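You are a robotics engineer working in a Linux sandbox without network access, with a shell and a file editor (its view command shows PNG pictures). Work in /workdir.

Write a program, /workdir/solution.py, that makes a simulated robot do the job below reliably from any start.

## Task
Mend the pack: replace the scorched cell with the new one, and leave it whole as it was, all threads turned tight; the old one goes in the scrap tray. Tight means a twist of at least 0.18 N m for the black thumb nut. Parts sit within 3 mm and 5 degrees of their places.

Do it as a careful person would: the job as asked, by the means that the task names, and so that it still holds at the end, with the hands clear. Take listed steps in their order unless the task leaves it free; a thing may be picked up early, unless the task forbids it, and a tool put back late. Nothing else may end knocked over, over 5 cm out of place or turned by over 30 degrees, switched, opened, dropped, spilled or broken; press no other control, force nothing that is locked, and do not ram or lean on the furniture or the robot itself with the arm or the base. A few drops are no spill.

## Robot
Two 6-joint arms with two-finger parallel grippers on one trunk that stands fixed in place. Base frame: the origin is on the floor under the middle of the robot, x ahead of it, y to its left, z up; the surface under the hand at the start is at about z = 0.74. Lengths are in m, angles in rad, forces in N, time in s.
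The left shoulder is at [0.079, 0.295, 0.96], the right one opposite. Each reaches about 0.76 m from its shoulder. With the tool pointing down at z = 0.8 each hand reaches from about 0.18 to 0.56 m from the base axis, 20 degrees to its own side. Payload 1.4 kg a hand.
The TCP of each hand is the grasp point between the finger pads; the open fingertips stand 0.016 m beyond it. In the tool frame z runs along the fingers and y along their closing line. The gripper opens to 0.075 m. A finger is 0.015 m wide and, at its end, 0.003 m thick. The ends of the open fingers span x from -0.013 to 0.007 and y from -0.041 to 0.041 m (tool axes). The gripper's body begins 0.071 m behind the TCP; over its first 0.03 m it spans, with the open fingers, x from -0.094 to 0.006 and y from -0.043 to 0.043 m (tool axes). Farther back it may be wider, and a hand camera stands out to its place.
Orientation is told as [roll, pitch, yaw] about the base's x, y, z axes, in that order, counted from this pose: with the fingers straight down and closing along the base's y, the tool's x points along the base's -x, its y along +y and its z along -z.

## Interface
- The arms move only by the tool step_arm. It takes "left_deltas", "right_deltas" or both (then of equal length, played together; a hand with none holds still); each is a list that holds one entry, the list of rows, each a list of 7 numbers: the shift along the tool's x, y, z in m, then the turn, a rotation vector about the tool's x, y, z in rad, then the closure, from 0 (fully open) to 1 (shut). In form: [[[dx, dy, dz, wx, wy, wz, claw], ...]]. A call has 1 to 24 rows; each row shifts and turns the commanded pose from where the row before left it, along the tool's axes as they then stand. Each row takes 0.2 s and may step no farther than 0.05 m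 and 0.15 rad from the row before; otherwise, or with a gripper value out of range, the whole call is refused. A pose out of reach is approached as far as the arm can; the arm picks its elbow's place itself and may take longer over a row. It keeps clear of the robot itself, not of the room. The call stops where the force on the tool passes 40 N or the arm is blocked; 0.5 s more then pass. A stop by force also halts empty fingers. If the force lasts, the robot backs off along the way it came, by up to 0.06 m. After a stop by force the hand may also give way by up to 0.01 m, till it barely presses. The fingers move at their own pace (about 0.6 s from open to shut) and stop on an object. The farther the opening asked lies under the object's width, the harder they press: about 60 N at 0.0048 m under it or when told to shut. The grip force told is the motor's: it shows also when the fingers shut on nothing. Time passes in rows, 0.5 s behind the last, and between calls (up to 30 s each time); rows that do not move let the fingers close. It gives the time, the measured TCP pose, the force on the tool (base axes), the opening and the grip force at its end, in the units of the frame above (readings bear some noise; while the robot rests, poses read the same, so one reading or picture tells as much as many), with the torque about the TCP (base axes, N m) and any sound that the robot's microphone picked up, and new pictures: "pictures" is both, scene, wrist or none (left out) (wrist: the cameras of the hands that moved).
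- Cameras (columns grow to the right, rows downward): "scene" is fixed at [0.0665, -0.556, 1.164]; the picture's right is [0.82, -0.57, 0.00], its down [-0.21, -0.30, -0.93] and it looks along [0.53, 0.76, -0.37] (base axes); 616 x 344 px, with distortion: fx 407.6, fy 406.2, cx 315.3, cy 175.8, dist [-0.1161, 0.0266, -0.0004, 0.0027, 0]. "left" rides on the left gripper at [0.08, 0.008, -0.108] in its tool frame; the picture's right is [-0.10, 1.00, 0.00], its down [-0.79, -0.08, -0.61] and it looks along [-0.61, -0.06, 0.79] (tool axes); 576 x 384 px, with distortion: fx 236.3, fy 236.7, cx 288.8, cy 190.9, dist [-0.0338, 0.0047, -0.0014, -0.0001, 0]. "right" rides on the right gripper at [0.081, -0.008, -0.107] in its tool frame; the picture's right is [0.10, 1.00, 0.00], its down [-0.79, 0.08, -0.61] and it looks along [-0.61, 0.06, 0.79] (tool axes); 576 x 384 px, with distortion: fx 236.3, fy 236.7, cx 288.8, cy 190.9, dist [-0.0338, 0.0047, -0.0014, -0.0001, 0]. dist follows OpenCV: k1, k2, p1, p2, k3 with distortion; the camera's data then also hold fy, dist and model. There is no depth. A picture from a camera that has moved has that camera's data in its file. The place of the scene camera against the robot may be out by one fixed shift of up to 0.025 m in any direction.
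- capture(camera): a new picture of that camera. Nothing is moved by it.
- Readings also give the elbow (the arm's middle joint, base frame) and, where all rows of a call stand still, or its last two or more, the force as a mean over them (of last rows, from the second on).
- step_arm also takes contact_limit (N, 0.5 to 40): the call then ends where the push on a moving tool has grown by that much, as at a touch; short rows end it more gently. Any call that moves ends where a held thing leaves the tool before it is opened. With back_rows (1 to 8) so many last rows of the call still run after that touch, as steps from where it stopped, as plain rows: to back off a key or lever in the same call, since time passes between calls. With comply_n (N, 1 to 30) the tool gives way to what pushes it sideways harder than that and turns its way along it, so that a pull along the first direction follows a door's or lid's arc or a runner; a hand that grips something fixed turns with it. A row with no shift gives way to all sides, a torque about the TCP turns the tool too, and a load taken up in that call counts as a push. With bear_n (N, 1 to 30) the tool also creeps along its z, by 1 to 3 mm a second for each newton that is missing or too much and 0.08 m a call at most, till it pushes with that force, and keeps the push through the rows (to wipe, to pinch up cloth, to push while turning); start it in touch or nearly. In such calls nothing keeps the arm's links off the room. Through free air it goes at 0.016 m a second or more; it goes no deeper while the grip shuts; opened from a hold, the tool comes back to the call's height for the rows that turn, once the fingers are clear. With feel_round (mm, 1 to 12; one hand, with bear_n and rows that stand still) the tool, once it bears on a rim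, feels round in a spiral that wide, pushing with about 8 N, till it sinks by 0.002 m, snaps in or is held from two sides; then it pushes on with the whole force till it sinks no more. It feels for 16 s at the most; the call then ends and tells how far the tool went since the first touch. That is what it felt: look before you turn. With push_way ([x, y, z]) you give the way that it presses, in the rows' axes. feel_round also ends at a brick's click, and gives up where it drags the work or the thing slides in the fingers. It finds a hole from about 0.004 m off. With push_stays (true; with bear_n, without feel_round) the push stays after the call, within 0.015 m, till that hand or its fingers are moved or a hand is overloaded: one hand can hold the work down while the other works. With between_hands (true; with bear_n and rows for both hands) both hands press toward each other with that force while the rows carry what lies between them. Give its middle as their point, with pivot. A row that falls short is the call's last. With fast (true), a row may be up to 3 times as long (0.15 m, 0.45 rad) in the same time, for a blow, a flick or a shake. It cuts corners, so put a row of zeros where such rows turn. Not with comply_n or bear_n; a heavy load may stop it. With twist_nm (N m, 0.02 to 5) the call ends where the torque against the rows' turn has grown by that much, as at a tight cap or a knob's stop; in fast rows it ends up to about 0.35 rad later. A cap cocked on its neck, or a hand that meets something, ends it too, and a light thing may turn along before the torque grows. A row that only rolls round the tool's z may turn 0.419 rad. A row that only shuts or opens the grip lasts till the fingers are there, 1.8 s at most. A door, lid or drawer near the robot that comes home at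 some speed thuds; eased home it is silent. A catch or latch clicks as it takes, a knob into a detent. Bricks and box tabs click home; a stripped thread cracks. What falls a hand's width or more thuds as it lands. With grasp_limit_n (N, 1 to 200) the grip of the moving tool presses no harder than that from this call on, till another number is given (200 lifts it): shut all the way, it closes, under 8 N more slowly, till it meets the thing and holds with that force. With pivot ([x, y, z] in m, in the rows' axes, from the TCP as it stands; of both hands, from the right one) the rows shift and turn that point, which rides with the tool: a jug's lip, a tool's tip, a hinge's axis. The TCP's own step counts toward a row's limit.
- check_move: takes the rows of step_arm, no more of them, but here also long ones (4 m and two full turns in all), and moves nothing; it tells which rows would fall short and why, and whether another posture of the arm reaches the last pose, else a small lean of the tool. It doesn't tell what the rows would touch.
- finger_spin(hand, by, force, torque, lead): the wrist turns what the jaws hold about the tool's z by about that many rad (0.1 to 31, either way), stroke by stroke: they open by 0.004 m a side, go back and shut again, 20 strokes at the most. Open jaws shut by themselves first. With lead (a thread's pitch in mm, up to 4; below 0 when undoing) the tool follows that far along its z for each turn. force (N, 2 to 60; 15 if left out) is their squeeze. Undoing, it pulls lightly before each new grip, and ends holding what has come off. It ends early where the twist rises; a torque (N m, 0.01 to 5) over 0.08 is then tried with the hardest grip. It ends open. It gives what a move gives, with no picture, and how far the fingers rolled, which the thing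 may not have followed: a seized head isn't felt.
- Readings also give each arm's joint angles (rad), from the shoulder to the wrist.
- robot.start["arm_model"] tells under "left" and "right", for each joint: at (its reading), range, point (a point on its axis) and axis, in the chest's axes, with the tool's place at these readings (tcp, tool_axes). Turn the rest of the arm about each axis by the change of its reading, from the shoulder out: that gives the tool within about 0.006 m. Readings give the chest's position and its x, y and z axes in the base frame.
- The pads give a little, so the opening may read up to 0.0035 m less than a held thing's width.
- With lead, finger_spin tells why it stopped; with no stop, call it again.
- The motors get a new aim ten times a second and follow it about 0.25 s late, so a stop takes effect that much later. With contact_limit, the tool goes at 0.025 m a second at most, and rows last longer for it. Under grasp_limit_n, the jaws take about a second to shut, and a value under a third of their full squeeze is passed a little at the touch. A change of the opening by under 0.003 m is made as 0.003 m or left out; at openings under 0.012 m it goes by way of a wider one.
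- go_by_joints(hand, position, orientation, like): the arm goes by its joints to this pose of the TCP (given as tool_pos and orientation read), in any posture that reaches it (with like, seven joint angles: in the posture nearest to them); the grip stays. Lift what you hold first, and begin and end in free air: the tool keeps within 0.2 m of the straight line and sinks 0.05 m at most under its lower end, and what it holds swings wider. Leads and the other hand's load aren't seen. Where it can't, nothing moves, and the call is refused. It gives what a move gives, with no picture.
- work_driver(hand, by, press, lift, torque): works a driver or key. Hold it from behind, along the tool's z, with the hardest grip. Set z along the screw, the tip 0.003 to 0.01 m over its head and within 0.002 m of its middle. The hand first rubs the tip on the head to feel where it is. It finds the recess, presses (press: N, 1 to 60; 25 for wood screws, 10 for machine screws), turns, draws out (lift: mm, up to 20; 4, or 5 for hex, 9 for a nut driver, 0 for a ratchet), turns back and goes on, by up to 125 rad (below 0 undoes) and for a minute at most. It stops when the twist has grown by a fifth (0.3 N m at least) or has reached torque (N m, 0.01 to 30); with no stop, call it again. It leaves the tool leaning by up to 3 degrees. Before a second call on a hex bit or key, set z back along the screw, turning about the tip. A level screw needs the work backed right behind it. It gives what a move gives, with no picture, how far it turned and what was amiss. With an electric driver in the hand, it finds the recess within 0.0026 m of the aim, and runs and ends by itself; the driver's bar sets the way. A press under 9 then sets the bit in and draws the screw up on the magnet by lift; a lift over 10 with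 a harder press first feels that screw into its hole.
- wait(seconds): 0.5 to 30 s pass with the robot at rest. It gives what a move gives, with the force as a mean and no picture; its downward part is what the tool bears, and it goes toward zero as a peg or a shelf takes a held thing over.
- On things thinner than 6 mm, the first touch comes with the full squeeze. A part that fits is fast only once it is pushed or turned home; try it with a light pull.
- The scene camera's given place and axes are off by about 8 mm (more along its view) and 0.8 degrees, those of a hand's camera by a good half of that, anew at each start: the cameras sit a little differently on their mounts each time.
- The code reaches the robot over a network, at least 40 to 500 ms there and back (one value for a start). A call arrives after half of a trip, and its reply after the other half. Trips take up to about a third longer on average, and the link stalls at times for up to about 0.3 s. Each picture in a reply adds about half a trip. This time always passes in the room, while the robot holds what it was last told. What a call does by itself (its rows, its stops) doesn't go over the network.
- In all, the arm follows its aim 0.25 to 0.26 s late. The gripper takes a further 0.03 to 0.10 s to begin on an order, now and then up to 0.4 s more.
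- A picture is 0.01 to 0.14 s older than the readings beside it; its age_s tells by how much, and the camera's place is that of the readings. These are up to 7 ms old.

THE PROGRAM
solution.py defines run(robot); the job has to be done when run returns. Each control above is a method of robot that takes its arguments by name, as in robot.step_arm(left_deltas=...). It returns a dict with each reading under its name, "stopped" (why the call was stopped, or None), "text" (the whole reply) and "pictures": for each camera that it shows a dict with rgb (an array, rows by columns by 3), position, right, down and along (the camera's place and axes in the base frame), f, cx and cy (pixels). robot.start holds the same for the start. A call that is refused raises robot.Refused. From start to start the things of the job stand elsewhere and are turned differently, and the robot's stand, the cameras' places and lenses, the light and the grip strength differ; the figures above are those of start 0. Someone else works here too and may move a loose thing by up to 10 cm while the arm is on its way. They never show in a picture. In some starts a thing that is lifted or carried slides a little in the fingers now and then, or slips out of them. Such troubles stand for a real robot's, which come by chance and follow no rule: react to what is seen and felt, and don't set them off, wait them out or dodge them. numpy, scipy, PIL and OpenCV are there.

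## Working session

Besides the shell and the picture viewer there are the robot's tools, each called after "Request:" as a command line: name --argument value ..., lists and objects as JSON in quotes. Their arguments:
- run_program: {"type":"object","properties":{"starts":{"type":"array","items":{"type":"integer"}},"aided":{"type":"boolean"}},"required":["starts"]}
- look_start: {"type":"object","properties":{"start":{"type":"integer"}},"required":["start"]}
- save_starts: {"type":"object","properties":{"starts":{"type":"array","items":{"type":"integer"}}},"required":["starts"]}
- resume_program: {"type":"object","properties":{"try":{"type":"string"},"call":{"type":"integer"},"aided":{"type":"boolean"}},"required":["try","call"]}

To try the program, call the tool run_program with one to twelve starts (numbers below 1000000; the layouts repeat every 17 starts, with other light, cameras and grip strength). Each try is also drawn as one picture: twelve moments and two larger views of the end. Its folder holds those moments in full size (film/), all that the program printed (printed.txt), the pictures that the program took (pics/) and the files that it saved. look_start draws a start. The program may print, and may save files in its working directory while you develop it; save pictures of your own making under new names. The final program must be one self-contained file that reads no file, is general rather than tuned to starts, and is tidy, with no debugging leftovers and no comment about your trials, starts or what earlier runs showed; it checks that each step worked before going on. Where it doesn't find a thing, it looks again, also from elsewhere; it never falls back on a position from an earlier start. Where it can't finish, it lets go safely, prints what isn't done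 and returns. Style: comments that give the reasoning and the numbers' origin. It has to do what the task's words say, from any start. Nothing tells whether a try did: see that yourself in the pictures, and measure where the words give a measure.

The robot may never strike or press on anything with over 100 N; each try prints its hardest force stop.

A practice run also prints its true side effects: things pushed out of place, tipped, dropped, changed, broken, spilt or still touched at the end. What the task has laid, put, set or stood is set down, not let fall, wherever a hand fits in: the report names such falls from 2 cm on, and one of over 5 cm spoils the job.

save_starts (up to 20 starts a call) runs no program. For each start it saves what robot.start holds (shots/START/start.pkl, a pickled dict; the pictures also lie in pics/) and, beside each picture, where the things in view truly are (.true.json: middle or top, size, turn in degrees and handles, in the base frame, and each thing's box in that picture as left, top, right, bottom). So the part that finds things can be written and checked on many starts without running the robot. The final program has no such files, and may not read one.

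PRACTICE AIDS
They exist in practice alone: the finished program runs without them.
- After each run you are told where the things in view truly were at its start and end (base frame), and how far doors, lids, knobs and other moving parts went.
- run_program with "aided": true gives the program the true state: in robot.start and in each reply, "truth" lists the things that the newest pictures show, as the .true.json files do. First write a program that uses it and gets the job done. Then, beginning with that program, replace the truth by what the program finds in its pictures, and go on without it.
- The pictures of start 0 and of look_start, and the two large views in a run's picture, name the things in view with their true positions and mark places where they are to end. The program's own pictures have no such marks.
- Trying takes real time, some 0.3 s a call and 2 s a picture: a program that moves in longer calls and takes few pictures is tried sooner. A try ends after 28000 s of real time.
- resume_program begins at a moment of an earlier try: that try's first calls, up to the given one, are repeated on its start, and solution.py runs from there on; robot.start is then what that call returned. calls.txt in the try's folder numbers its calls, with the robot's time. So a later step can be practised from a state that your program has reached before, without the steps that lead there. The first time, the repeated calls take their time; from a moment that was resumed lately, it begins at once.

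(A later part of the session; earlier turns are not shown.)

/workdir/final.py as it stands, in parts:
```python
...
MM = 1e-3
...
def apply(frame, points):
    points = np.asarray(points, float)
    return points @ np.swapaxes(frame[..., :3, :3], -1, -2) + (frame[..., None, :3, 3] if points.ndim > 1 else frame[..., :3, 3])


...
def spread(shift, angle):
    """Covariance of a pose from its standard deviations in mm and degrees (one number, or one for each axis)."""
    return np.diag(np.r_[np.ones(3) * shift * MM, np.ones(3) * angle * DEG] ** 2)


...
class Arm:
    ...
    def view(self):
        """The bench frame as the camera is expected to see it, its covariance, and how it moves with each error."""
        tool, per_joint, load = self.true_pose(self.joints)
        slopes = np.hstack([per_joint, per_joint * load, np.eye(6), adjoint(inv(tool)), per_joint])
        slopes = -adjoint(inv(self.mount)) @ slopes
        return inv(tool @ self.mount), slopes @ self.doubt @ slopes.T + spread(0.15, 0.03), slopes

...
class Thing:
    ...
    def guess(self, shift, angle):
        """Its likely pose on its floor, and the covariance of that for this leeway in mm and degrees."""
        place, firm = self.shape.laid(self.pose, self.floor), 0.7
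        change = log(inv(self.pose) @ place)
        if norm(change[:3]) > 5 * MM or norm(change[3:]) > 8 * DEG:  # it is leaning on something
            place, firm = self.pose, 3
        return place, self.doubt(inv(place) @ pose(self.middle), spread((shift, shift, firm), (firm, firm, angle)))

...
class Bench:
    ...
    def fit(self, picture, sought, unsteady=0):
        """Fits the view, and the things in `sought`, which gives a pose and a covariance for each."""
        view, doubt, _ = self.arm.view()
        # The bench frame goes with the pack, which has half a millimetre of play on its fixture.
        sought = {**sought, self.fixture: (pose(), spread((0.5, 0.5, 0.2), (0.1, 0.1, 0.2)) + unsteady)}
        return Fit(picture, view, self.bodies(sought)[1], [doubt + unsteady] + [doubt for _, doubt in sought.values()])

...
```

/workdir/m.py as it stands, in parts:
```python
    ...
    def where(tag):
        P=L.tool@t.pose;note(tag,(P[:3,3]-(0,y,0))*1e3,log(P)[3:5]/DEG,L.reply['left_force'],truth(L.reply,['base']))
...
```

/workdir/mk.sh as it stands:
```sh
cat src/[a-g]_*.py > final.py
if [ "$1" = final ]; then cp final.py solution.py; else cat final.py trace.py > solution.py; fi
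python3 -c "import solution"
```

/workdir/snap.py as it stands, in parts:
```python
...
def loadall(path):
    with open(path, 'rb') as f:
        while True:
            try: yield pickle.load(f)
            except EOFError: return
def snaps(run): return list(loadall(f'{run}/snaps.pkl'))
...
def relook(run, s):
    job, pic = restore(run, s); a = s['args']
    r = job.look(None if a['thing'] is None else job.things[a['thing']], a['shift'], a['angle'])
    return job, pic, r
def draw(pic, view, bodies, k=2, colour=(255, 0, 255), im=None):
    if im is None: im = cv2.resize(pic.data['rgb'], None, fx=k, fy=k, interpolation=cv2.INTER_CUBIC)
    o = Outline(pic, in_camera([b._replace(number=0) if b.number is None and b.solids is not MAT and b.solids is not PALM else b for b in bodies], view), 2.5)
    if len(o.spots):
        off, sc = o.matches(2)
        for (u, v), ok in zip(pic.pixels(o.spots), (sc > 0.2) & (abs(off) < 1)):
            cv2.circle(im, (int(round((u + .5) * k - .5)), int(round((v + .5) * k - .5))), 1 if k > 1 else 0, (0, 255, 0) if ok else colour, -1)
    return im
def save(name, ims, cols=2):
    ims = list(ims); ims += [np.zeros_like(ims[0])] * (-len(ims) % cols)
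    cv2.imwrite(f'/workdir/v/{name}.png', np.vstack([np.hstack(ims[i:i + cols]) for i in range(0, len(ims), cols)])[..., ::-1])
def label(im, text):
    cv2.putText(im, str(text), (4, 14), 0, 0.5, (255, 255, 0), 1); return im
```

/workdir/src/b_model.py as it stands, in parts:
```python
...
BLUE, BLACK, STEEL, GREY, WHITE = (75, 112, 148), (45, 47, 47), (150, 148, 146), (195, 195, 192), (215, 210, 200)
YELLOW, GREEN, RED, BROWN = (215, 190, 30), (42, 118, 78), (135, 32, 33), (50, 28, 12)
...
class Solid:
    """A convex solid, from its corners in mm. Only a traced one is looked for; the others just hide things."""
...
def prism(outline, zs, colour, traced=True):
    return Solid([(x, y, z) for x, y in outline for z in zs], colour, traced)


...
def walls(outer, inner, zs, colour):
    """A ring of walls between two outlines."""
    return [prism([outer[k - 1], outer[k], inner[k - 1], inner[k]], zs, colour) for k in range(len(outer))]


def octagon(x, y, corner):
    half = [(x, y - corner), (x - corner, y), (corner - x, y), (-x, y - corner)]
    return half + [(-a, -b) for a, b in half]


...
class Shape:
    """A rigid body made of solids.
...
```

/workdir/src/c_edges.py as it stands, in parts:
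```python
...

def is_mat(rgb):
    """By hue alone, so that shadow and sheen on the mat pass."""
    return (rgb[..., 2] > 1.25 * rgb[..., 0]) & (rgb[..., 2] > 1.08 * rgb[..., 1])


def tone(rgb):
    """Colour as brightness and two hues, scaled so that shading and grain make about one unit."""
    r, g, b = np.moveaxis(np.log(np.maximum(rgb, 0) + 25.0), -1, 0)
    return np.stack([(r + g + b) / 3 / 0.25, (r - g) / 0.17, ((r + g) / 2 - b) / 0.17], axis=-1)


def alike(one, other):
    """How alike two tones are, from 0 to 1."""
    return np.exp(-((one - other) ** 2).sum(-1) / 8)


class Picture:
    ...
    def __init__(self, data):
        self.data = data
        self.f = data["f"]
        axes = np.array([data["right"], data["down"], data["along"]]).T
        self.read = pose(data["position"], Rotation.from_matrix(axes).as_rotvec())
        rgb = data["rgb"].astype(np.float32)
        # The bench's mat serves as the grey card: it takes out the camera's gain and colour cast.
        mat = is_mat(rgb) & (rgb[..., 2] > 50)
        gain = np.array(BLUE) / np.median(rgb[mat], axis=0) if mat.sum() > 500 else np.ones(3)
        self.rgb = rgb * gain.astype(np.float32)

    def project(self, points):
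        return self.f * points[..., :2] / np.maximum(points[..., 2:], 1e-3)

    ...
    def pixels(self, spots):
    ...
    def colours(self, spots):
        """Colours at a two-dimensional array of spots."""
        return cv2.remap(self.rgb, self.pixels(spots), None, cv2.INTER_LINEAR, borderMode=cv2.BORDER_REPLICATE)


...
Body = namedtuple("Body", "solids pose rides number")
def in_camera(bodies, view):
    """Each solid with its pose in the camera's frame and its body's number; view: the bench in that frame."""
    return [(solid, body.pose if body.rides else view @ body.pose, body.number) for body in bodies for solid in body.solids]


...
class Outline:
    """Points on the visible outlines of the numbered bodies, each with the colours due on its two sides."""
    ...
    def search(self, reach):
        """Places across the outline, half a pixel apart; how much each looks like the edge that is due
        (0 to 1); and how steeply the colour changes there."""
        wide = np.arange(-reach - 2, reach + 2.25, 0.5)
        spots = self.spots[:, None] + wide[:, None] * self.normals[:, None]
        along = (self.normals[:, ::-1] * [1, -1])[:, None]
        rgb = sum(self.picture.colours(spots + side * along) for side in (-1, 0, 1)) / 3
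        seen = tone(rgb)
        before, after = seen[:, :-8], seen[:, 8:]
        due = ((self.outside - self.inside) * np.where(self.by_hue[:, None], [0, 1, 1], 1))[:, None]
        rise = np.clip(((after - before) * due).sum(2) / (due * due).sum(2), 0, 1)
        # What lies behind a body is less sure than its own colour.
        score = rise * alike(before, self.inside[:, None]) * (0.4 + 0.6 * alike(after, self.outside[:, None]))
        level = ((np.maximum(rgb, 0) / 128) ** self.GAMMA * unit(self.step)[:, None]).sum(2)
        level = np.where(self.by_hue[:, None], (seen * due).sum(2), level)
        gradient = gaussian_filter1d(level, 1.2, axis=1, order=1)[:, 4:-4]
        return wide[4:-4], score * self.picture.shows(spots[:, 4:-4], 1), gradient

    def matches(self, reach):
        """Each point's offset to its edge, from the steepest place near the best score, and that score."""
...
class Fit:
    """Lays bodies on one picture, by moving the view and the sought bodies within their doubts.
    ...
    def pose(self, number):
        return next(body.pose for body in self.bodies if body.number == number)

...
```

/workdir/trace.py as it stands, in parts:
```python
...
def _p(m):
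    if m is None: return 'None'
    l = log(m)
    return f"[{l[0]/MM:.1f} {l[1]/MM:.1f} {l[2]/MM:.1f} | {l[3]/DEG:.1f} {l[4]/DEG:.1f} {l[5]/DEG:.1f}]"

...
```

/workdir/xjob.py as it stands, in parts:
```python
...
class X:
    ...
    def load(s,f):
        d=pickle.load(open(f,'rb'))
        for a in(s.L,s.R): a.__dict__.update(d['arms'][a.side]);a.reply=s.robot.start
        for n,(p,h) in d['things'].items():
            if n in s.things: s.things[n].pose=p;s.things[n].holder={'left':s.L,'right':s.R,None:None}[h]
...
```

```bash
cd /workdir && cat snap.py t16.py t14.py t20.py; ls runs | tail -30
```

```text
"""Loads the snapshots of a run, for trying the vision offline."""
import pickle, json, sys, os, time, glob, types, numpy as np
exec(compile(open('/workdir/final.py').read() + open('/workdir/trace.py').read(), '/workdir/solution.py', 'exec'))
_T['out'] = open(os.devnull, 'w')
def loadall(path):
    with open(path, 'rb') as f:
        while True:
            try: yield pickle.load(f)
            except EOFError: return
def snaps(run): return list(loadall(f'{run}/snaps.pkl'))
_jobs = {}
def restore(run, s):
    if run not in _jobs:
        start = next(loadall(f'{run}/tape.pkl'))
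        _jobs[run] = Job(types.SimpleNamespace(start=start))
        _jobs[run].all = list(_jobs[run].things)
    job, st = _jobs[run], s['state']
    _T['job'] = job
    job.things = [t for t in job.all if len(st['things']) == len(job.all) or t is not job.cells[1]]
    byname = {a.name: a for a in job.arms}
    for t, d in zip(job.things, st['things']):
        vars(t).update(d); t.shape = _SH[d['shape']]; t.holder = byname.get(d['holder'])
    for a, d in zip(job.arms, st['arms']):
        vars(a).update({k: (v.copy() if isinstance(v, np.ndarray) else v) for k, v in d.items()}); a.held = None if d['held'] is None else job.things[d['held']]
    job.arm = byname[st['arm']]
    job.bare = np.unpackbits(st['bare'])[:job.bare.size].reshape(job.bare.shape).astype(bool)
    if 'picture' in s:
        pic = Picture({**s['picture'], 'rgb': cv2.imdecode(s['picture']['rgb'], 1)})
        job.arm.picture = lambda: pic
        return job, pic
    return job, None
def relook(run, s):
    job, pic = restore(run, s); a = s['args']
    r = job.look(None if a['thing'] is None else job.things[a['thing']], a['shift'], a['angle'])
    return job, pic, r
def draw(pic, view, bodies, k=2, colour=(255, 0, 255), im=None):
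    if im is None: im = cv2.resize(pic.data['rgb'], None, fx=k, fy=k, interpolation=cv2.INTER_CUBIC)
    o = Outline(pic, in_camera([b._replace(number=0) if b.number is None and b.solids is not MAT and b.solids is not PALM else b for b in bodies], view), 2.5)
    if len(o.spots):
        off, sc = o.matches(2)
        for (u, v), ok in zip(pic.pixels(o.spots), (sc > 0.2) & (abs(off) < 1)):
            cv2.circle(im, (int(round((u + .5) * k - .5)), int(round((v + .5) * k - .5))), 1 if k > 1 else 0, (0, 255, 0) if ok else colour, -1)
    return im
def save(name, ims, cols=2):
    ims = list(ims); ims += [np.zeros_like(ims[0])] * (-len(ims) % cols)
    cv2.imwrite(f'/workdir/v/{name}.png', np.vstack([np.hstack(ims[i:i + cols]) for i in range(0, len(ims), cols)])[..., ::-1])
def label(im, text):
    cv2.putText(im, str(text), (4, 14), 0, 0.5, (255, 255, 0), 1); return im
from snap import *
from snap import _hand,_p,_T
L={}; LL=pickle.load(open('leaflets.pkl','rb'))
for run in sorted(glob.glob('runs/019_*'))[int(sys.argv[1])::2]:
    S=snaps(run); tr={}
    for x in loadall(run+'/tape.pkl'):
        for t in (x if isinstance(x,dict) else x[2]).get('truth') or []: tr[t['name']]=t
    b=tr['pack cover']; bench=pose(b['centre'][:2]+[.74],np.radians(b['yaw']+90)*Z)
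    true={k:apply(inv(bench),tr[k]['centre']) for k in ('new cell','scrap tray','leaflet') if k in tr}; true['cell holder']=np.array([0,.24,.012])
    res={}; sights=[]; t0=time.time()
    for s in S:
        if s['chain'][0]!='look': continue
        job,pic,_=relook(run,s)
        if s['n'] in (9,10,11,12,25,26,27,28): sights.append(job.sight)
        for th in [job.holder,job.tray,job.new_cell]:
            th.pose=None; th.missing=True
            job.leaflet.pose=LL[int(run[14:])%17]; job.leaflet.missing=False; m=job.spot(th)
            if not th.missing:
                if th.name=='leaflet': res.setdefault(th.name,[]).append('(%d %d %d)'%(*(th.middle[:2]/MM),log(th.pose)[5]/DEG))
                else:
                    e=norm((th.middle-true[th.name]))/MM
                    res.setdefault(th.name,[]).append(('%.0f'%e if e<8 else 'BAD%d#%d'%(e,s['n']))+('^' if th.pose[2,2]<-.5 else '')+':%.0f'%(100*m))
            else: res.setdefault(th.name,[]).append('.')
    print(run[9:],'t %.0f'%(time.time()-t0))
    for k,v in res.items(): print('   ',k[:8],' '.join(v))
from snap import *
from snap import _hand,_p,_T
_T['quiet']=True
data=pickle.load(open('packs.pkl','rb')); cache={}
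res=[]; bad=[]
for run,n,place,found,due in data:
    if run not in cache: cache={run:snaps(run)}
    job,pic=restore(run,cache[run][n-1]); arm=job.arm
    if not res: pack=Shape([solid.moved(t.pose) for t in job.things if t.seated for solid in t.shape.solids])
    view=arm.view()[0]; t=time.time()
    ok=job.find_pack(pack)
    d=log(inv(view@place)@arm.view()[0])
    good=norm(d[:3])<.01 and norm(d[3:])<.05
    res.append((run[9:],n,ok,good))
    if not(ok and good): print(run[9:],n,ok,good,found,due); bad.append(label(draw(pic,view@place,[Body(pack.solids,pose(),False,0)]+arm.hand()+[Body(MAT,pose(),False,None)],1),f'{run[9:]} {n}'))
print(len(res),np.mean([r[2] and r[3] for r in res]),time.time()-t)
if bad: save('a',bad[::max(1,len(bad)//9)][:9],3)
from snap import *
from snap import _p
L=pickle.load(open('leaflets.pkl','rb')); ims=[]
def parts(self,shape,rest):
    places=pose()[None]
    marks = shape.marks[shape.marks[:, 3:6] @ rest[2, :3] > -0.5][:140]
    patches = (marks[:, None, 6:] == shape.colours).all(-1)
    points, facing = self.facing(places @ rest, marks); at, seen = self.find(points); facing = np.maximum(facing, 0) + 1e-9
    sizes = (facing * seen + 1e-9) @ patches
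    matches = (self.maps(shape)[(*at, patches.argmax(1))] * facing * seen) @ patches / np.maximum(sizes, 1e-9)
    return f"L {self.likeness(shape,rest,places)[0]:.2f} match {(matches[0]*100).round()} sizes {sizes[0]} strange {self.strange[at][seen].mean():.2f} mat {self.mat[at][seen].mean():.2f}"
for st,n,name in [(33,9,'new'),(33,12,'new'),(33,14,'new'),(56,11,'new'),(17,12,'new'),(17,9,'scrap'),(17,12,'cell h'),(33,14,'cell h'),(56,12,'cell h')]:
    run=f'runs/019_start{st}'; job,pic,_=relook(run,snaps(run)[n-1]); th=next(t for t in job.things if t.name.startswith(name))
    p={'new':{33:pose((-.069,.153,0))@turn(41*DEG)@up(.013)@turn(np.pi/2,X)@up(-.0325)@GOOD_CELL.flips[0],56:pose((.095,.09,0))@turn(91*DEG)@up(.013)@turn(np.pi/2,X)@up(-.0325),17:pose((.076,.211,0))}[st],'scrap':pose((0,-.27,0)),'cell h':pose((0,.24,0))}[name]
    s=job.sight; p=max((p@f for f in th.shape.flips),key=lambda p:s.agreement(th.shape,p))
    th.pose=p; f=job.fit(pic,{th:th.guess(3,3)}); th.missing=True
    print(st,n,name,f.found[1],f.due[1],_p(inv(p)@f.pose(1)),parts(s,th.shape,f.pose(1)))
    k=5; im=draw(pic,f.view,f.bodies,k); c=pic.pixels(pic.project(apply(f.view@f.pose(1),th.shape.middle)))*k
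    ims.append(label(cv2.getRectSubPix(im,(520,400),(float(c[0]),float(c[1]))),f'{st} {n} {name}'))
save('a',ims,3)
004_start11
004_start4
005_start1
006_start1
007_start1
008_start1
009_start1
009_start3
010_start1
011_start1
012_start1
013_start1
014_start1
015_start1
016_start1
016_start14
017_start1
017_start14
018_start1
018_start7
019_start116
019_start17
019_start2
019_start24
019_start33
019_start38
019_start45
019_start56
019_start76
019_start95
```

```bash
cd /workdir && export OMP_NUM_THREADS=1 OPENBLAS_NUM_THREADS=1; nproc; cat > t22.py <<'E'
from snap import *
from snap import _p
ims=[]
for st,n in [(17,10),(17,26),(38,10),(56,28),(17,31),(45,15)]:
    run=f'runs/019_start{st}'; job,pic,_=relook(run,snaps(run)[n-1]); th=job.tray
    th.pose=pose((0,-.27,0)); f=job.fit(pic,{th:th.guess(3,3)})
    print(st,n,f.found[1],f.due[1],_p(f.pose(1)))
    k=3; im=draw(pic,f.view,f.bodies,k); c=pic.pixels(pic.project(apply(f.view@f.pose(1),th.shape.middle)))*k
    ims.append(label(cv2.getRectSubPix(im,(520,440),(float(c[0]),float(c[1]))),f'{st} {n}'))
save('a',ims,3)
E
sh mk.sh && python3 t22.py
```

```text
1
17 10 61.0 154 [-3.0 -266.9 -0.3 | 0.3 0.3 -0.1]
17 26 0.0 0 [0.0 -270.0 0.0 | 0.0 0.0 0.0]
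38 10 62.0 151 [-2.9 -267.7 -0.3 | 0.3 0.2 0.2]
56 28 51.0 141 [-2.7 -268.0 -0.2 | 0.0 0.1 -0.0]
17 31 0.0 0 [0.0 -270.0 0.0 | 0.0 0.0 0.0]
45 15 45.0 102 [-2.9 -270.0 -0.2 | 0.1 0.1 -0.1]
```

View /workdir/v/a.png

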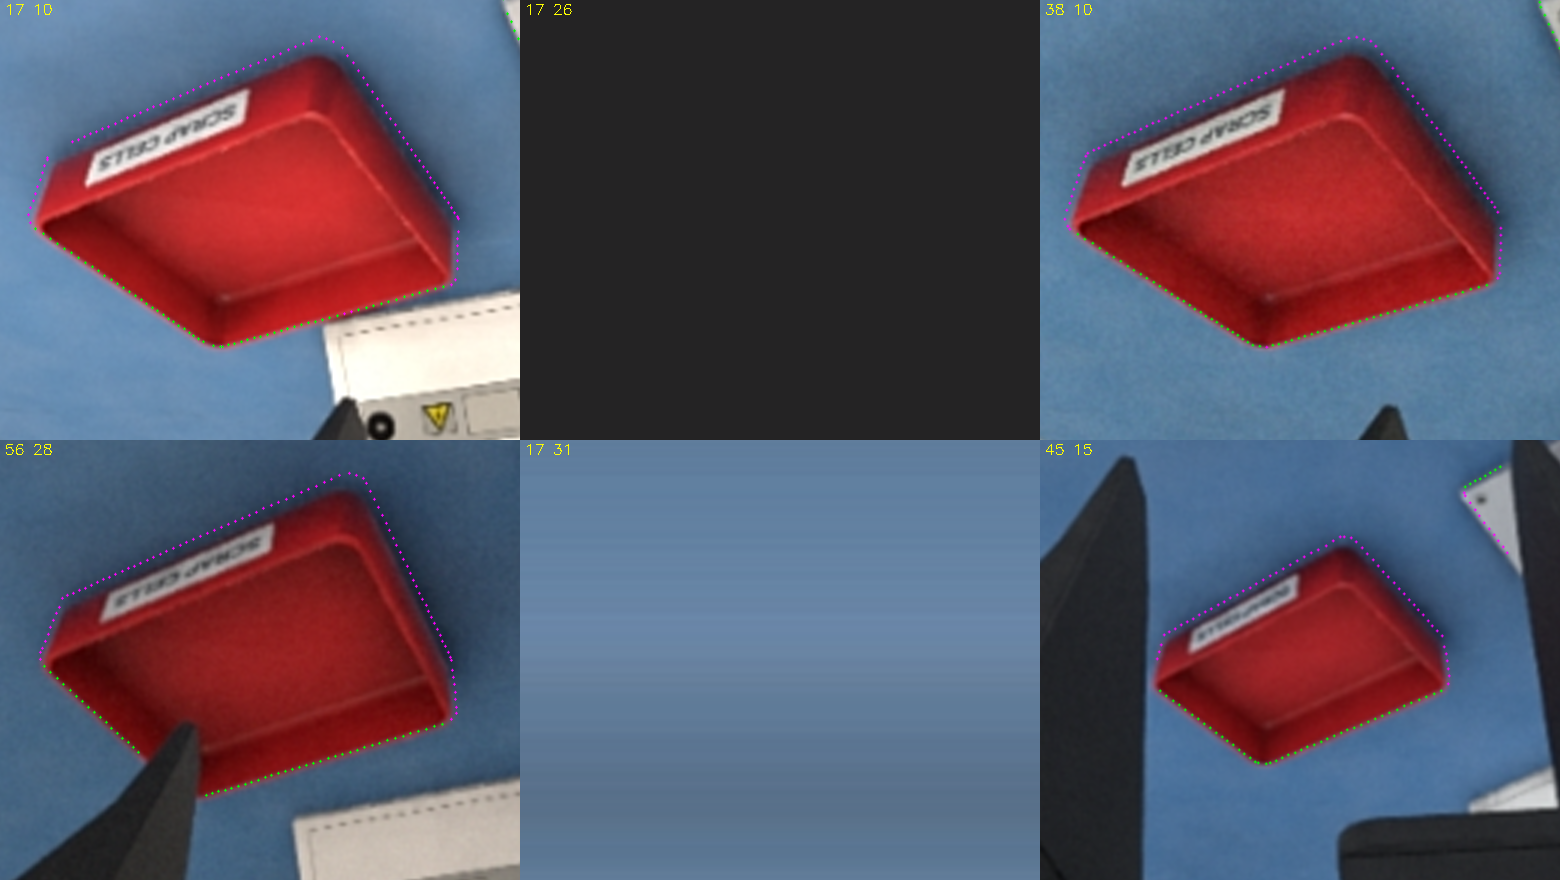

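```bash
cd /workdir && export OMP_NUM_THREADS=1 OPENBLAS_NUM_THREADS=1; cat > t23.py <<'E'
from snap import *
from snap import _p,_T
import json
print([t for t in json.load(open(glob.glob('shots/0/pics/*scene*.true.json')[0])) if 'tray' in str(t)][:1])
def rounded(x,y,r,n=3):
    return [(a*(x-r+r*np.cos(t)),b*(y-r+r*np.sin(t))) for a,b,ts in ((1,1,1),(-1,1,-1),(-1,-1,1),(1,-1,-1)) for t in np.linspace(0,np.pi/2,n)[::ts]]
views=[(17,10),(38,10),(56,28),(45,15),(17,9),(17,29),(17,30),(38,30),(2,10),(2,29)]
data=[]
for st,n in views:
    run=f'runs/019_start{st}'; job,pic,_=relook(run,snaps(run)[n-1]); data.append((pic,job.arm.view()[0],job.bodies({})[1]))
for x,y,h,c in [(52,72,35,4),(52,72,33,4),(52.5,72.5,35,5),(51.5,71.5,35,4),(52,72,36.5,4),(52,72,35,6)]:
    sh=Shape([prism(octagon(x,y,c),(0,4),RED)]+walls(octagon(x,y,c),octagon(x-2,y-2,c-1),(4,h),RED))
    out=[]
    for pic,view,bodies in data:
        f=Fit(pic,view,bodies+[Body(sh.solids,pose((0,-.27,0)),False,1)],[spread(.01,.01),spread((3,3,.1),(.1,.1,1))])
        out.append(f'{f.found[1]:.0f}/{f.due[1]}({f.pose(1)[0,3]/MM:.1f},{f.pose(1)[1,3]/MM+270:.1f})')
    print(x,y,h,c,' '.join(out))
E
python3 t23.py
```

```text
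[]
52 72 35 4 73/148(-0.6,1.4) 72/148(-0.4,0.6) 73/134(-0.3,-0.6) 73/102(-0.3,-2.1) 75/139(-0.8,2.4) 68/103(1.0,0.5) 87/147(4.1,-0.9) 88/144(2.4,0.1) 71/146(-0.3,0.2) 65/103(-0.2,1.1)
52 72 33 4 60/146(1.6,-1.1) 63/146(1.9,-2.0) 51/134(2.0,-2.5) 53/99(1.6,-4.3) 66/136(1.1,-0.1) 58/105(3.2,0.9) 85/148(4.7,0.7) 86/145(2.9,1.7) 61/143(1.9,-2.4) 59/103(1.8,1.5)
52.5 72.5 35 5 72/148(-1.0,1.8) 72/151(-0.9,1.1) 76/132(-0.5,-0.2) 74/101(-0.6,-1.9) 80/139(-1.2,2.8) 72/103(0.8,-0.1) 88/149(3.6,-1.4) 85/144(-2.7,-0.4) 71/145(-0.7,0.6) 70/101(-0.5,0.4)
51.5 71.5 35 4 62/145(-0.3,0.8) 64/145(0.0,0.0) 59/132(0.3,-1.1) 67/101(-0.2,-2.7) 73/135(-0.3,1.9) 62/103(1.4,0.9) 86/147(4.6,-0.4) 88/144(2.9,0.6) 65/145(0.1,-0.4) 65/103(0.1,1.6)
52 72 36.5 4 73/151(-2.5,3.1) 70/153(-2.2,2.5) 83/134(-1.6,0.6) 74/101(-1.9,-1.1) 83/140(-2.3,4.1) 68/103(-0.3,0.0) 88/148(3.6,-2.2) 86/147(-2.9,-1.1) 69/148(-2.0,2.0) 63/102(-1.6,0.7)
52 72 35 6 63/146(-0.6,1.2) 65/146(-0.4,0.5) 73/134(-0.2,-0.6) 69/102(-0.3,-2.1) 71/139(-0.8,2.4) 70/102(0.9,0.5) 88/147(4.1,-0.9) 90/145(2.4,0.1) 66/144(-0.3,0.1) 67/102(-0.2,1.0)
```

```bash
cd /workdir && export OMP_NUM_THREADS=1 OPENBLAS_NUM_THREADS=1; python3 - <<'E'
s=open('t23.py').read()
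s=s[:s.index('for x,y,h,c in')]+'''
def tray(x,y,h,c,t):
    foot,rim=octagon(x-t,y-t,c),octagon(x,y,c)
    sol=[prism(foot,(0,4),RED)]
    for k in range(8):
        sol.append(Solid([(a*s,b*s,z) for ring,z in ((foot,0),(rim,h)) for a,b in (ring[k-1],ring[k]) for s in (1,.96)],RED))
    return Shape(sol)
for x,y,h,c,t in [(55,75,35,5,5),(55,75,35,5,6),(55,75,35,4,7),(54,74,35,4,5),(54.5,74.5,35,4,5),(54.5,74.5,35,5,6)]:
    sh=tray(x,y,h,c,t)
    out=[]
    for pic,view,bodies in data:
        f=Fit(pic,view,bodies+[Body(sh.solids,pose((0,-.27,0)),False,1)],[spread(.01,.01),spread((3,3,.1),(.1,.1,1))])
        out.append(f'{f.found[1]:.0f}/{f.due[1]}({f.pose(1)[0,3]/MM:.1f},{f.pose(1)[1,3]/MM+270:.1f})')
    print(x,y,h,c,t,' '.join(out))
'''
open('t23.py','w').write(s)
E
python3 t23.py
```

```text
[]
55 75 35 5 5 72/150(-3.5,4.1) 72/153(-3.3,3.3) 82/137(-2.9,2.2) 76/99(-3.1,0.4) 78/141(-3.5,5.3) 66/94(-1.7,-2.2) 114/151(0.9,-4.0) 143/149(-0.4,-2.9) 73/151(-3.2,2.8) 68/97(-3.0,-1.8)
55 75 35 5 6 73/149(-3.6,4.1) 72/151(-3.4,3.4) 76/137(-3.2,2.3) 72/100(-3.3,0.6) 78/143(-3.7,5.3) 64/95(-2.0,-2.3) 118/152(0.9,-4.0) 143/150(-0.4,-2.9) 73/150(-3.3,3.0) 63/95(-3.2,-1.7)
55 75 35 4 7 71/148(-3.7,4.2) 75/151(-3.4,3.4) 64/138(-3.1,2.3) 68/101(-3.5,0.5) 75/139(-3.8,5.3) 62/97(-2.1,-2.5) 114/152(0.9,-4.0) 143/150(-0.4,-2.9) 71/149(-3.4,3.0) 61/97(-3.3,-1.8)
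54 74 35 4 5 72/146(-2.7,3.2) 74/148(-2.5,2.4) 69/134(-2.1,1.4) 68/101(-2.6,-0.4) 79/139(-2.8,4.3) 60/97(-1.1,-1.2) 90/152(-1.3,-2.9) 91/148(0.3,-1.9) 72/145(-2.4,2.0) 68/97(-2.4,-0.7)
54.5 74.5 35 4 5 73/149(-3.1,3.6) 73/150(-2.9,2.9) 79/136(-2.7,1.8) 74/101(-2.8,0.2) 76/141(-3.2,4.8) 64/98(-1.5,-1.8) 91/151(1.6,-3.4) 146/150(-0.4,-2.5) 75/147(-2.8,2.5) 69/98(-2.7,-1.1)
54.5 74.5 35 5 6 71/148(-3.2,3.7) 73/148(-3.0,2.9) 65/136(-2.6,1.8) 67/100(-3.0,0.2) 78/142(-3.3,4.8) 60/95(-1.6,-1.8) 97/152(1.6,-3.4) 145/148(-0.4,-2.5) 70/148(-2.9,2.5) 65/95(-2.9,-1.1)
```

```bash
cd /workdir && export OMP_NUM_THREADS=1 OPENBLAS_NUM_THREADS=1; python3 - <<'E'
s=open('t23.py').read()
s=s[:s.index('for x,y,h,c,t in')]+'''
tr={}
for x in loadall('runs/019_start17/tape.pkl'):
    for t in (x if isinstance(x,dict) else x[2]).get('truth') or []: tr[t['name']]=t
print(tr['scrap tray'],tr['pack cover'])
def ev(p):
    sh=tray(*p); out=[];tot=0
    for pic,view,bodies in data:
        f=Fit(pic,view,bodies+[Body(sh.solids,pose((0,-.27,0)),False,1)],[spread(.01,.01),spread((3,3,.1),(.1,.1,1))])
        out.append(f'{f.found[1]:.0f}/{f.due[1]}({f.pose(1)[0,3]/MM:.1f},{f.pose(1)[1,3]/MM+270:.1f})'); tot+=f.found[1]/f.due[1]
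    print(p,'%.2f'%(tot/len(data)),' '.join(out))
for p in [(52,72,35,4,2),(52,72,35,4,3.5),(52.5,72.5,34,4,3),(51,71,35,4,1),(53,73,32,4,4),(54,74,32,4,4),(55,75,30,4,4)]: ev(p)
'''
open('t23.py','w').write(s)
E
python3 t23.py
```

```text
[]
{'name': 'scrap tray', 'centre': [0.54, -0.17, 0.757], 'size': [0.15, 0.11, 0.035], 'yaw': -90.0, 'tilt': 0, 'foot_top_z': [0.74, 0.775]} {'name': 'pack cover', 'centre': [0.54, 0.1, 0.824], 'size': [0.204, 0.048, 0.025], 'yaw': -90.0, 'tilt': 0, 'foot_top_z': [0.811, 0.836]}
(52, 72, 35, 4, 2) 0.50 60/145(-0.7,1.3) 64/148(-0.4,0.5) 50/133(-0.1,-0.7) 52/98(-0.6,-2.4) 66/135(-0.7,2.5) 59/103(0.9,0.8) 87/149(4.1,-0.9) 89/145(2.4,0.1) 63/145(-0.4,0.1) 60/103(-0.4,1.2)
(52, 72, 35, 4, 3.5) 0.49 62/146(-0.6,1.3) 62/146(-0.4,0.5) 52/131(-0.1,-0.8) 46/100(-0.4,-2.5) 65/136(-0.7,2.5) 53/101(1.1,0.6) 89/149(4.1,-0.9) 91/148(2.4,0.1) 64/145(-0.4,0.1) 53/103(-0.3,1.3)
(52.5, 72.5, 34, 4, 3) 0.49 62/147(0.0,0.5) 64/145(0.2,-0.3) 50/129(0.4,-1.2) 44/98(0.1,-3.0) 65/134(-0.2,1.7) 54/98(1.6,0.4) 88/148(3.9,-0.6) 87/146(-2.9,0.4) 64/145(0.3,-0.6) 54/102(0.2,1.0)
(51, 71, 35, 4, 1) 0.48 60/142(0.3,0.2) 63/144(0.5,-0.5) 49/128(0.9,-1.7) 43/99(0.5,-3.3) 59/137(0.2,1.4) 56/104(2.0,1.7) 83/147(5.1,0.1) 86/145(3.4,1.1) 62/145(0.6,-1.0) 56/107(0.7,2.1)
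(53, 73, 32, 4, 4) 0.49 58/142(1.7,-1.4) 62/142(2.0,-2.3) 49/127(2.0,-2.5) 46/99(2.0,-4.4) 67/139(1.1,-0.5) 51/99(3.3,0.3) 87/149(4.0,0.5) 91/147(2.2,1.5) 63/143(2.0,-2.6) 53/100(1.9,0.9)
(54, 74, 32, 4, 4) 0.52 66/144(0.7,-0.4) 68/145(0.9,-1.4) 55/130(0.9,-1.5) 49/98(0.9,-3.4) 72/140(0.1,0.5) 57/98(2.2,-0.8) 88/150(-1.8,-0.5) 91/148(-1.9,0.4) 68/145(0.9,-1.6) 60/100(0.9,-0.3)
(55, 75, 30, 4, 4) 0.53 69/145(2.0,-1.9) 72/149(2.3,-3.0) 56/132(2.0,-2.3) 50/100(2.0,-4.5) 73/138(1.0,-1.0) 58/98(3.4,-1.2) 87/153(-1.2,0.2) 92/148(0.7,1.0) 71/145(2.2,-3.0) 62/100(2.1,-0.8)
```

```bash
cd /workdir && export OMP_NUM_THREADS=1 OPENBLAS_NUM_THREADS=1; python3 - <<'E'
s=open('t23.py').read()
s=s[:s.index('tr={}')]+'''
sh=tray(55,75,35,4,0); ims=[]
for pic,view,bodies in [data[k] for k in (0,2,5,6,7,3)]:
    p=pose((0,-.27,0)); k=4
    im=draw(pic,view,bodies+[Body(sh.solids,p,False,1)],k); c=pic.pixels(pic.project(apply(view@p,sh.middle)))*k
    for z in (0,35):
        q=pic.pixels(pic.project(apply(view@p,np.array([(a,b,z) for a,b in octagon(55,75,.1)])*MM)))
        cv2.polylines(im,[np.rint((q+.5)*k-.5).astype(np.int32)],True,(255,255,0),1)
    ims.append(cv2.getRectSubPix(im,(640,520),(float(c[0]),float(c[1]))))
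save('a',ims,3)
'''
open('t24.py','w').write(s)
E
python3 t24.py
```

```text
[]
```

View /workdir/v/a.png

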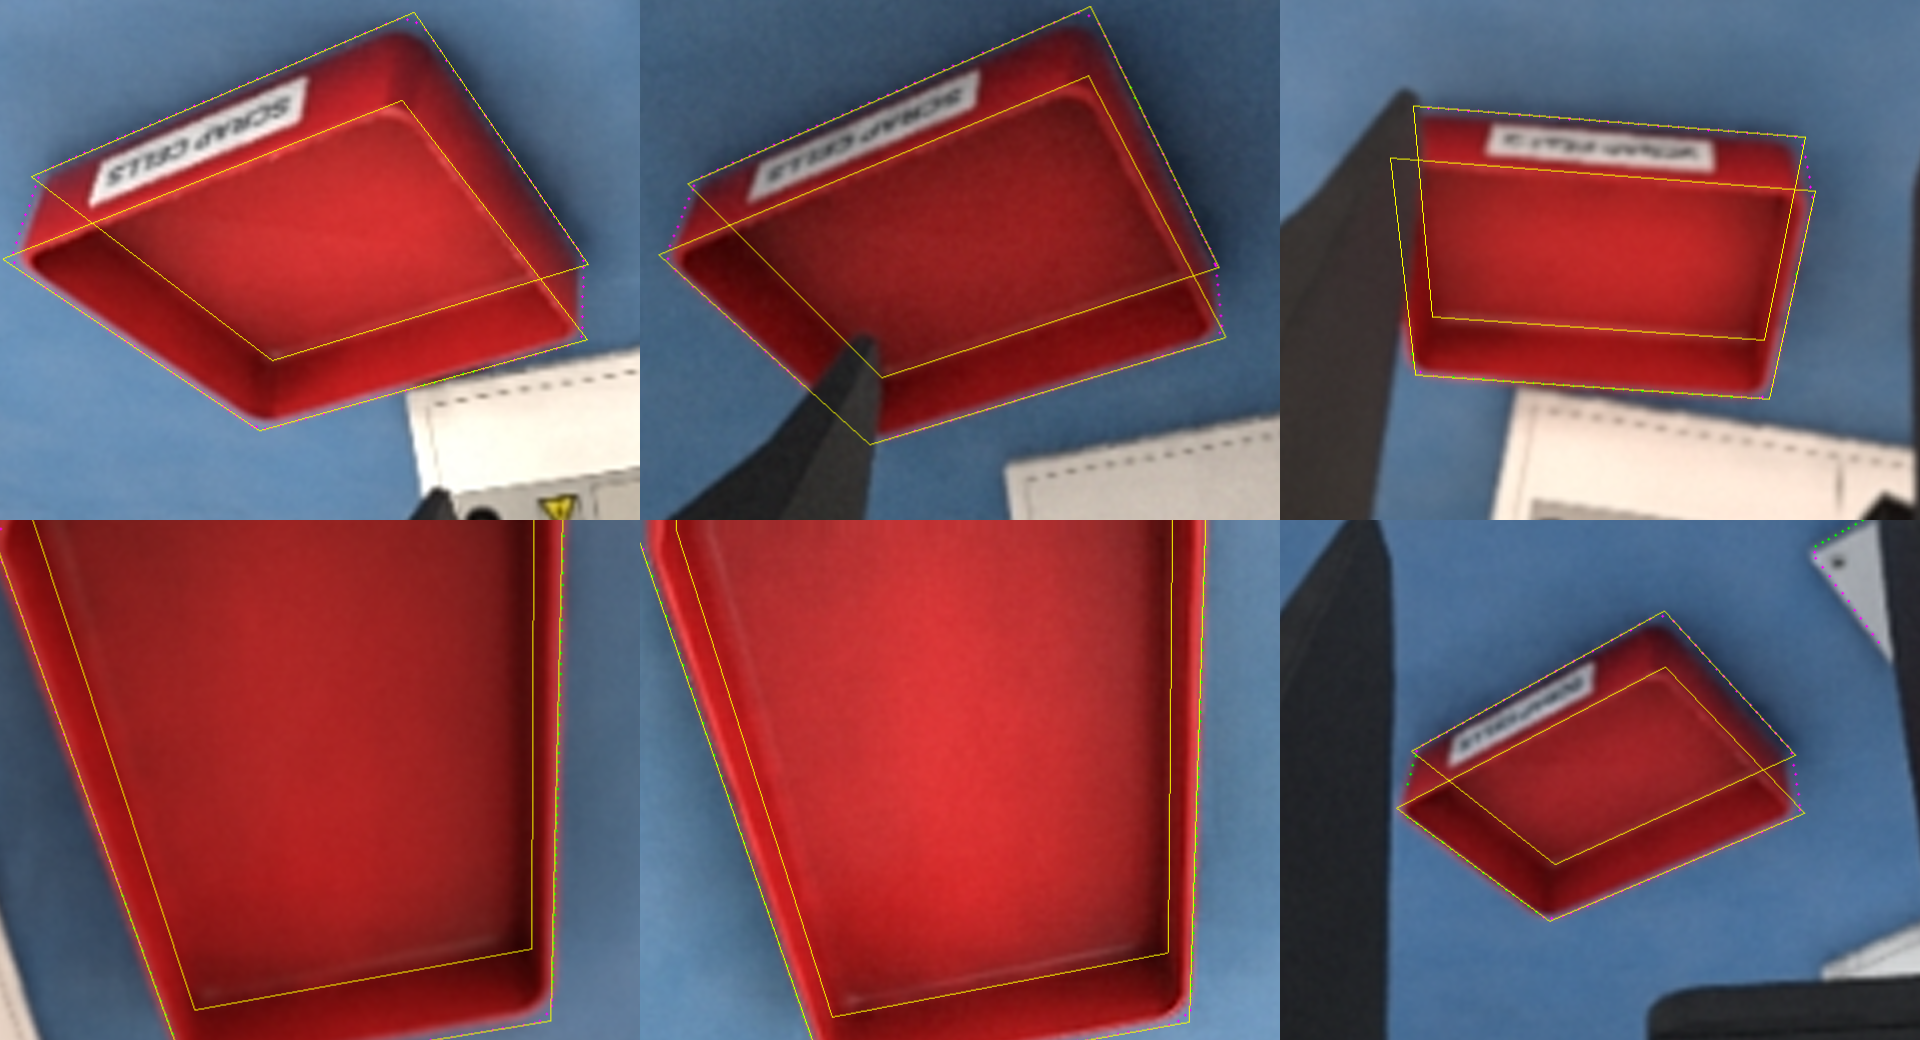

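```bash
cd /workdir && export OMP_NUM_THREADS=1 OPENBLAS_NUM_THREADS=1; python3 - <<'E'
s=open('t23.py').read()
s=s[:s.index('tr={}')]+'''
sh=tray(55,75,35,6,0)
np.set_printoptions(precision=1,suppress=True,linewidth=220)
for pic,view,bodies in [data[k] for k in (0,6)]:
    p=pose((0,-.27,0))
    o=Outline(pic,in_camera(bodies+[Body(sh.solids,p,False,1)],view),2.5,1)
    off,sc=o.matches(4)
    P=apply(inv(view@p),o.points)/MM
    for i in range(0,len(off),12):
        prof=pic.colours((o.spots[i]+np.arange(-4,4.1,1)[:,None]*o.normals[i])[None])[0]
        print(P[i].round(),'off %.1f sc %.2f'%(off[i],sc[i]),o.by_hue[i],' '.join('%3d,%3d,%3d'%tuple(c) for c in prof))
    print()
'''
open('t24.py','w').write(s)
E
python3 t24.py
```

```text
[]
[-47.  75.   0.] off -2.7 sc 0.10 True  53, 19, 28  47, 25, 37  45, 40, 56  40, 48, 68  37, 53, 75  39, 59, 83  42, 64, 90  47, 71, 98  52, 78,106
[-5. 75.  0.] off -1.5 sc 0.11 True  69, 23, 32  62, 25, 36  54, 31, 44  42, 36, 51  33, 40, 57  31, 45, 64  34, 51, 72  37, 55, 77  41, 60, 83
[38. 75.  0.] off -1.4 sc 0.09 True  68, 26, 34  62, 28, 39  57, 34, 48  49, 42, 59  38, 45, 64  33, 48, 67  34, 51, 71  35, 53, 74  38, 57, 80
[-55. -41.   0.] off -1.3 sc 0.01 True 118,108,118  79, 58, 71  63, 49, 66  57, 59, 80  49, 63, 87  48, 67, 94  49, 72, 98  52, 77,103  54, 81,107
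[-55.   1.   0.] off -1.3 sc 0.01 True  98, 84, 93  67, 45, 56  59, 44, 60  52, 52, 72  46, 59, 81  44, 64, 88  50, 73, 97  52, 77,104  56, 82,109
[-55.  44.   0.] off -2.3 sc 0.20 True  75, 25, 36  66, 31, 45  58, 43, 60  52, 56, 76  48, 64, 87  44, 65, 90  46, 69, 95  49, 72, 99  52, 77,104
[55. 65. 35.] off -1.9 sc 0.68 True 122, 23, 25 119, 29, 33 115, 49, 60  94, 64, 82  64, 64, 87  48, 63, 88  47, 65, 86  63, 78, 92  96,106,113
[55. 13. 35.] off -0.3 sc 0.40 True 137, 24, 26 137, 30, 32 135, 43, 48 103, 43, 47  76, 50, 51 110,107,106 138,141,139 153,158,155 161,166,164
[ 55. -40.  35.] off -1.8 sc 0.94 True 129, 21, 24 128, 26, 30 129, 51, 63 121, 86,108  93,100,131  75,105,141  70,107,144  69,108,145  71,110,147
[49. 75. 13.] off -1.0 sc 0.28 True  92, 28, 34  87, 29, 37  79, 33, 43  71, 47, 62  70, 71, 94  58, 77,103  53, 78,106  52, 79,108  54, 82,111
[-54. -70.  35.] off -1.3 sc 0.54 True 140, 43, 47 145, 51, 58 138, 66, 80 122, 88,111 100,103,135  85,111,146  78,114,150  76,114,152  76,115,153
[  9. -75.  35.] off -1.8 sc 0.86 True 116, 20, 22 113, 22, 27 116, 48, 61 116, 87,109  99,108,140  82,112,148  77,114,151  77,115,152  76,115,152
[-33. -75.  35.] off -2.0 sc 0.81 True 106, 18, 20 105, 22, 28 110, 51, 65 109, 88,113  91,105,138  77,109,145  73,111,148  72,112,150  74,114,152

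[55. 68. 35.] off -1.2 sc 0.60 True 115, 16, 19 118, 26, 32 119, 43, 54 114, 65, 82 101, 85,109  84, 95,124  72, 98,129  67,101,132  66,102,134
[55. 38. 35.] off 0.6 sc 0.65 True 132, 19, 20 137, 19, 21 145, 28, 30 148, 41, 47 137, 58, 69 111, 70, 87  79, 74, 96  60, 76,101  55, 79,105
[55.  8. 35.] off 1.0 sc 0.66 True 140, 19, 21 143, 21, 23 147, 26, 27 145, 35, 40 130, 46, 55 102, 56, 72  72, 61, 82  54, 64, 89  47, 67, 92
[ 55. -22.  35.] off 1.4 sc 0.52 True 132, 18, 20 136, 20, 21 143, 28, 29 146, 40, 42 134, 48, 54 106, 55, 67  75, 57, 74  53, 59, 80  44, 61, 84
[ 55. -52.  35.] off 1.5 sc 0.50 True 131, 19, 20 135, 21, 22 141, 28, 30 145, 38, 41 134, 45, 52 112, 54, 67  80, 58, 76  57, 60, 82  49, 66, 88
[-42.  75.  35.] off -3.2 sc 0.70 True 127, 31, 36 140, 61, 72 131, 85,104 104, 95,122  86,103,134  78,107,140  78,110,143  80,114,147  82,116,150
[-6. 75. 35.] off -2.6 sc 0.75 True 136, 26, 31 142, 50, 59 132, 75, 92 104, 88,113  79, 92,122  67, 95,126  65, 98,130  67,100,132  68,102,134
[30. 75. 35.] off -2.2 sc 0.79 True 123, 22, 25 126, 39, 46 120, 61, 77 100, 80,103  79, 88,117  67, 93,123  62, 94,124  64, 95,126  65, 97,128
[-55. -44.  35.] off 0.4 sc 0.55 True 100, 13, 13 125, 25, 27 144, 40, 46 145, 55, 65 125, 67, 85  94, 74, 97  71, 79,106  63, 85,113  61, 88,118
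[-55. -18.  35.] off 0.4 sc 0.61 True 100, 15, 16 124, 26, 28 146, 41, 45 148, 53, 62 131, 69, 86 104, 83,107  76, 87,115  64, 89,120  62, 92,122
[-55.   8.  35.] off 0.5 sc 0.60 True  95, 14, 15 114, 22, 24 135, 37, 41 143, 54, 65 130, 71, 89  99, 79,105  72, 82,112  62, 87,117  58, 88,119
[-55.  33.  35.] off 0.5 sc 0.61 True  82, 10, 10 104, 19, 19 129, 35, 37 140, 52, 59 131, 69, 84 107, 83,106  81, 90,119  68, 94,126  64, 96,128
[-55.  59.  35.] off 0.1 sc 0.70 True  66,  6,  5  85, 12, 12 113, 29, 32 134, 51, 61 134, 78, 98 114,100,130  88,106,141  77,111,148  75,112,148
```

```bash
cd /workdir && export OMP_NUM_THREADS=1 OPENBLAS_NUM_THREADS=1; python3 - <<'E'
p='src/c_edges.py'; s=open(p).read()
old=s[s.index("        seen = tone(rgb)\n        before, after"):s.index("        level = ((np.maximum(rgb, 0) / 128)")]
new='''        heed = np.where(self.by_hue[:, None, None], [0, 1, 1], 1)
        seen, inside, outside = heed * tone(rgb), heed * self.inside[:, None], heed * self.outside[:, None]
        before, after, due = seen[:, :-8], seen[:, 8:], outside - inside
        # Hue is blurred more than brightness, so less of its change shows within these four pixels.
        rise = np.clip(((after - before) * due).sum(2) / (due * due).sum(2) * (1 + 0.6 * self.by_hue[:, None]), 0, 1)
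        # What lies behind a body is less sure than its own colour.
        score = rise * alike(before, inside) * (0.4 + 0.6 * alike(after, outside))
'''
s=s.replace(old,new)
s=s.replace('''def is_mat(rgb):
    """By hue alone, so that shadow and sheen on the mat pass."""
    return (rgb[..., 2] > 1.25 * rgb[..., 0]) & (rgb[..., 2] > 1.08 * rgb[..., 1])
''','''def is_mat(rgb, share=0.5):
    """Whether a colour has this share of the mat's blueness; by hue alone, so that shadow and sheen pass."""
    return (rgb[..., 2:] > rgb[..., :2] * (BLUE[2] / np.array(BLUE[:2])) ** share).all(-1)
''').replace("mat = is_mat(rgb) & (rgb[..., 2] > 50)","mat = is_mat(rgb, 0.3) & (rgb[..., 2] > 50)")
open(p,'w').write(s)
s=open('t23.py').read()
s=s[:s.index('tr={}')]+s[s.index('def ev(p)'):s.index('for p in [')]+'for p in [(55,75,35,5,0),(54,74,35,5,0),(53.5,73.5,35,5,0),(53,73,35,5,0),(54,74,35,5,1),(54,74,34,5,0)]: ev(p)\n'
open('t23.py','w').write(s)
E
sh mk.sh; python3 t23.py; python3 -c "print((148/75)**.5,(148/112)**.5,(148/75)**.3,(148/112)**.3)"
```

```text
[]
(55, 75, 35, 5, 0) 0.54 61/155(-3.5,4.3) 64/156(-3.4,3.4) 65/143(-3.0,-1.3) 48/97(-3.1,-4.1) 63/143(-3.7,5.3) 54/99(-1.8,-2.4) 117/151(0.9,-4.0) 142/148(-0.4,-2.9) 63/153(-3.3,3.0) 52/99(-3.2,-1.8)
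(54, 74, 35, 5, 0) 0.54 73/155(-1.8,3.4) 67/155(-2.2,2.5) 72/137(-0.2,0.3) 58/102(-2.3,-1.1) 67/144(-2.4,4.4) 57/99(-0.8,-1.5) 96/150(2.1,-3.0) 97/148(0.3,-2.0) 75/151(-1.0,-0.7) 57/100(-2.2,-0.8)
(53.5, 73.5, 35, 5, 0) 0.59 75/152(-1.9,2.8) 80/154(-1.8,1.8) 83/136(-1.5,0.4) 72/102(-1.7,-1.7) 76/143(-2.0,3.8) 64/98(-0.1,-1.0) 92/150(2.6,-2.5) 92/147(0.9,-1.4) 77/150(-1.7,1.4) 59/100(-1.6,-0.6)
(53, 73, 35, 5, 0) 0.63 76/153(-1.7,2.1) 82/152(-1.5,1.3) 86/136(-1.1,0.4) 80/102(-1.2,-2.0) 80/140(-1.8,3.2) 70/99(0.4,-0.7) 85/148(-2.3,-1.9) 93/147(1.4,-0.9) 96/150(-1.5,0.7) 68/101(-0.9,-0.3)
(54, 74, 35, 5, 1) 0.58 71/149(-2.2,3.4) 76/153(-2.1,2.5) 86/139(-1.8,0.9) 73/103(-2.1,-1.4) 72/143(-2.2,4.4) 67/97(-0.4,-1.7) 94/150(2.1,-2.9) 95/149(0.3,-1.9) 75/149(-2.1,2.0) 58/101(-2.1,-0.8)
(54, 74, 34, 5, 0) 0.58 70/153(-1.0,2.2) 79/153(-1.0,1.2) 83/135(-0.9,-0.1) 71/101(-1.0,-2.4) 72/142(-1.4,3.1) 64/98(0.6,-1.3) 93/151(2.4,-2.1) 95/148(0.6,-1.1) 79/153(-1.0,0.7) 59/102(-1.1,-0.8)
1.4047538337136984 1.14953406710222 1.2261966791138796 1.0872091726210547
```

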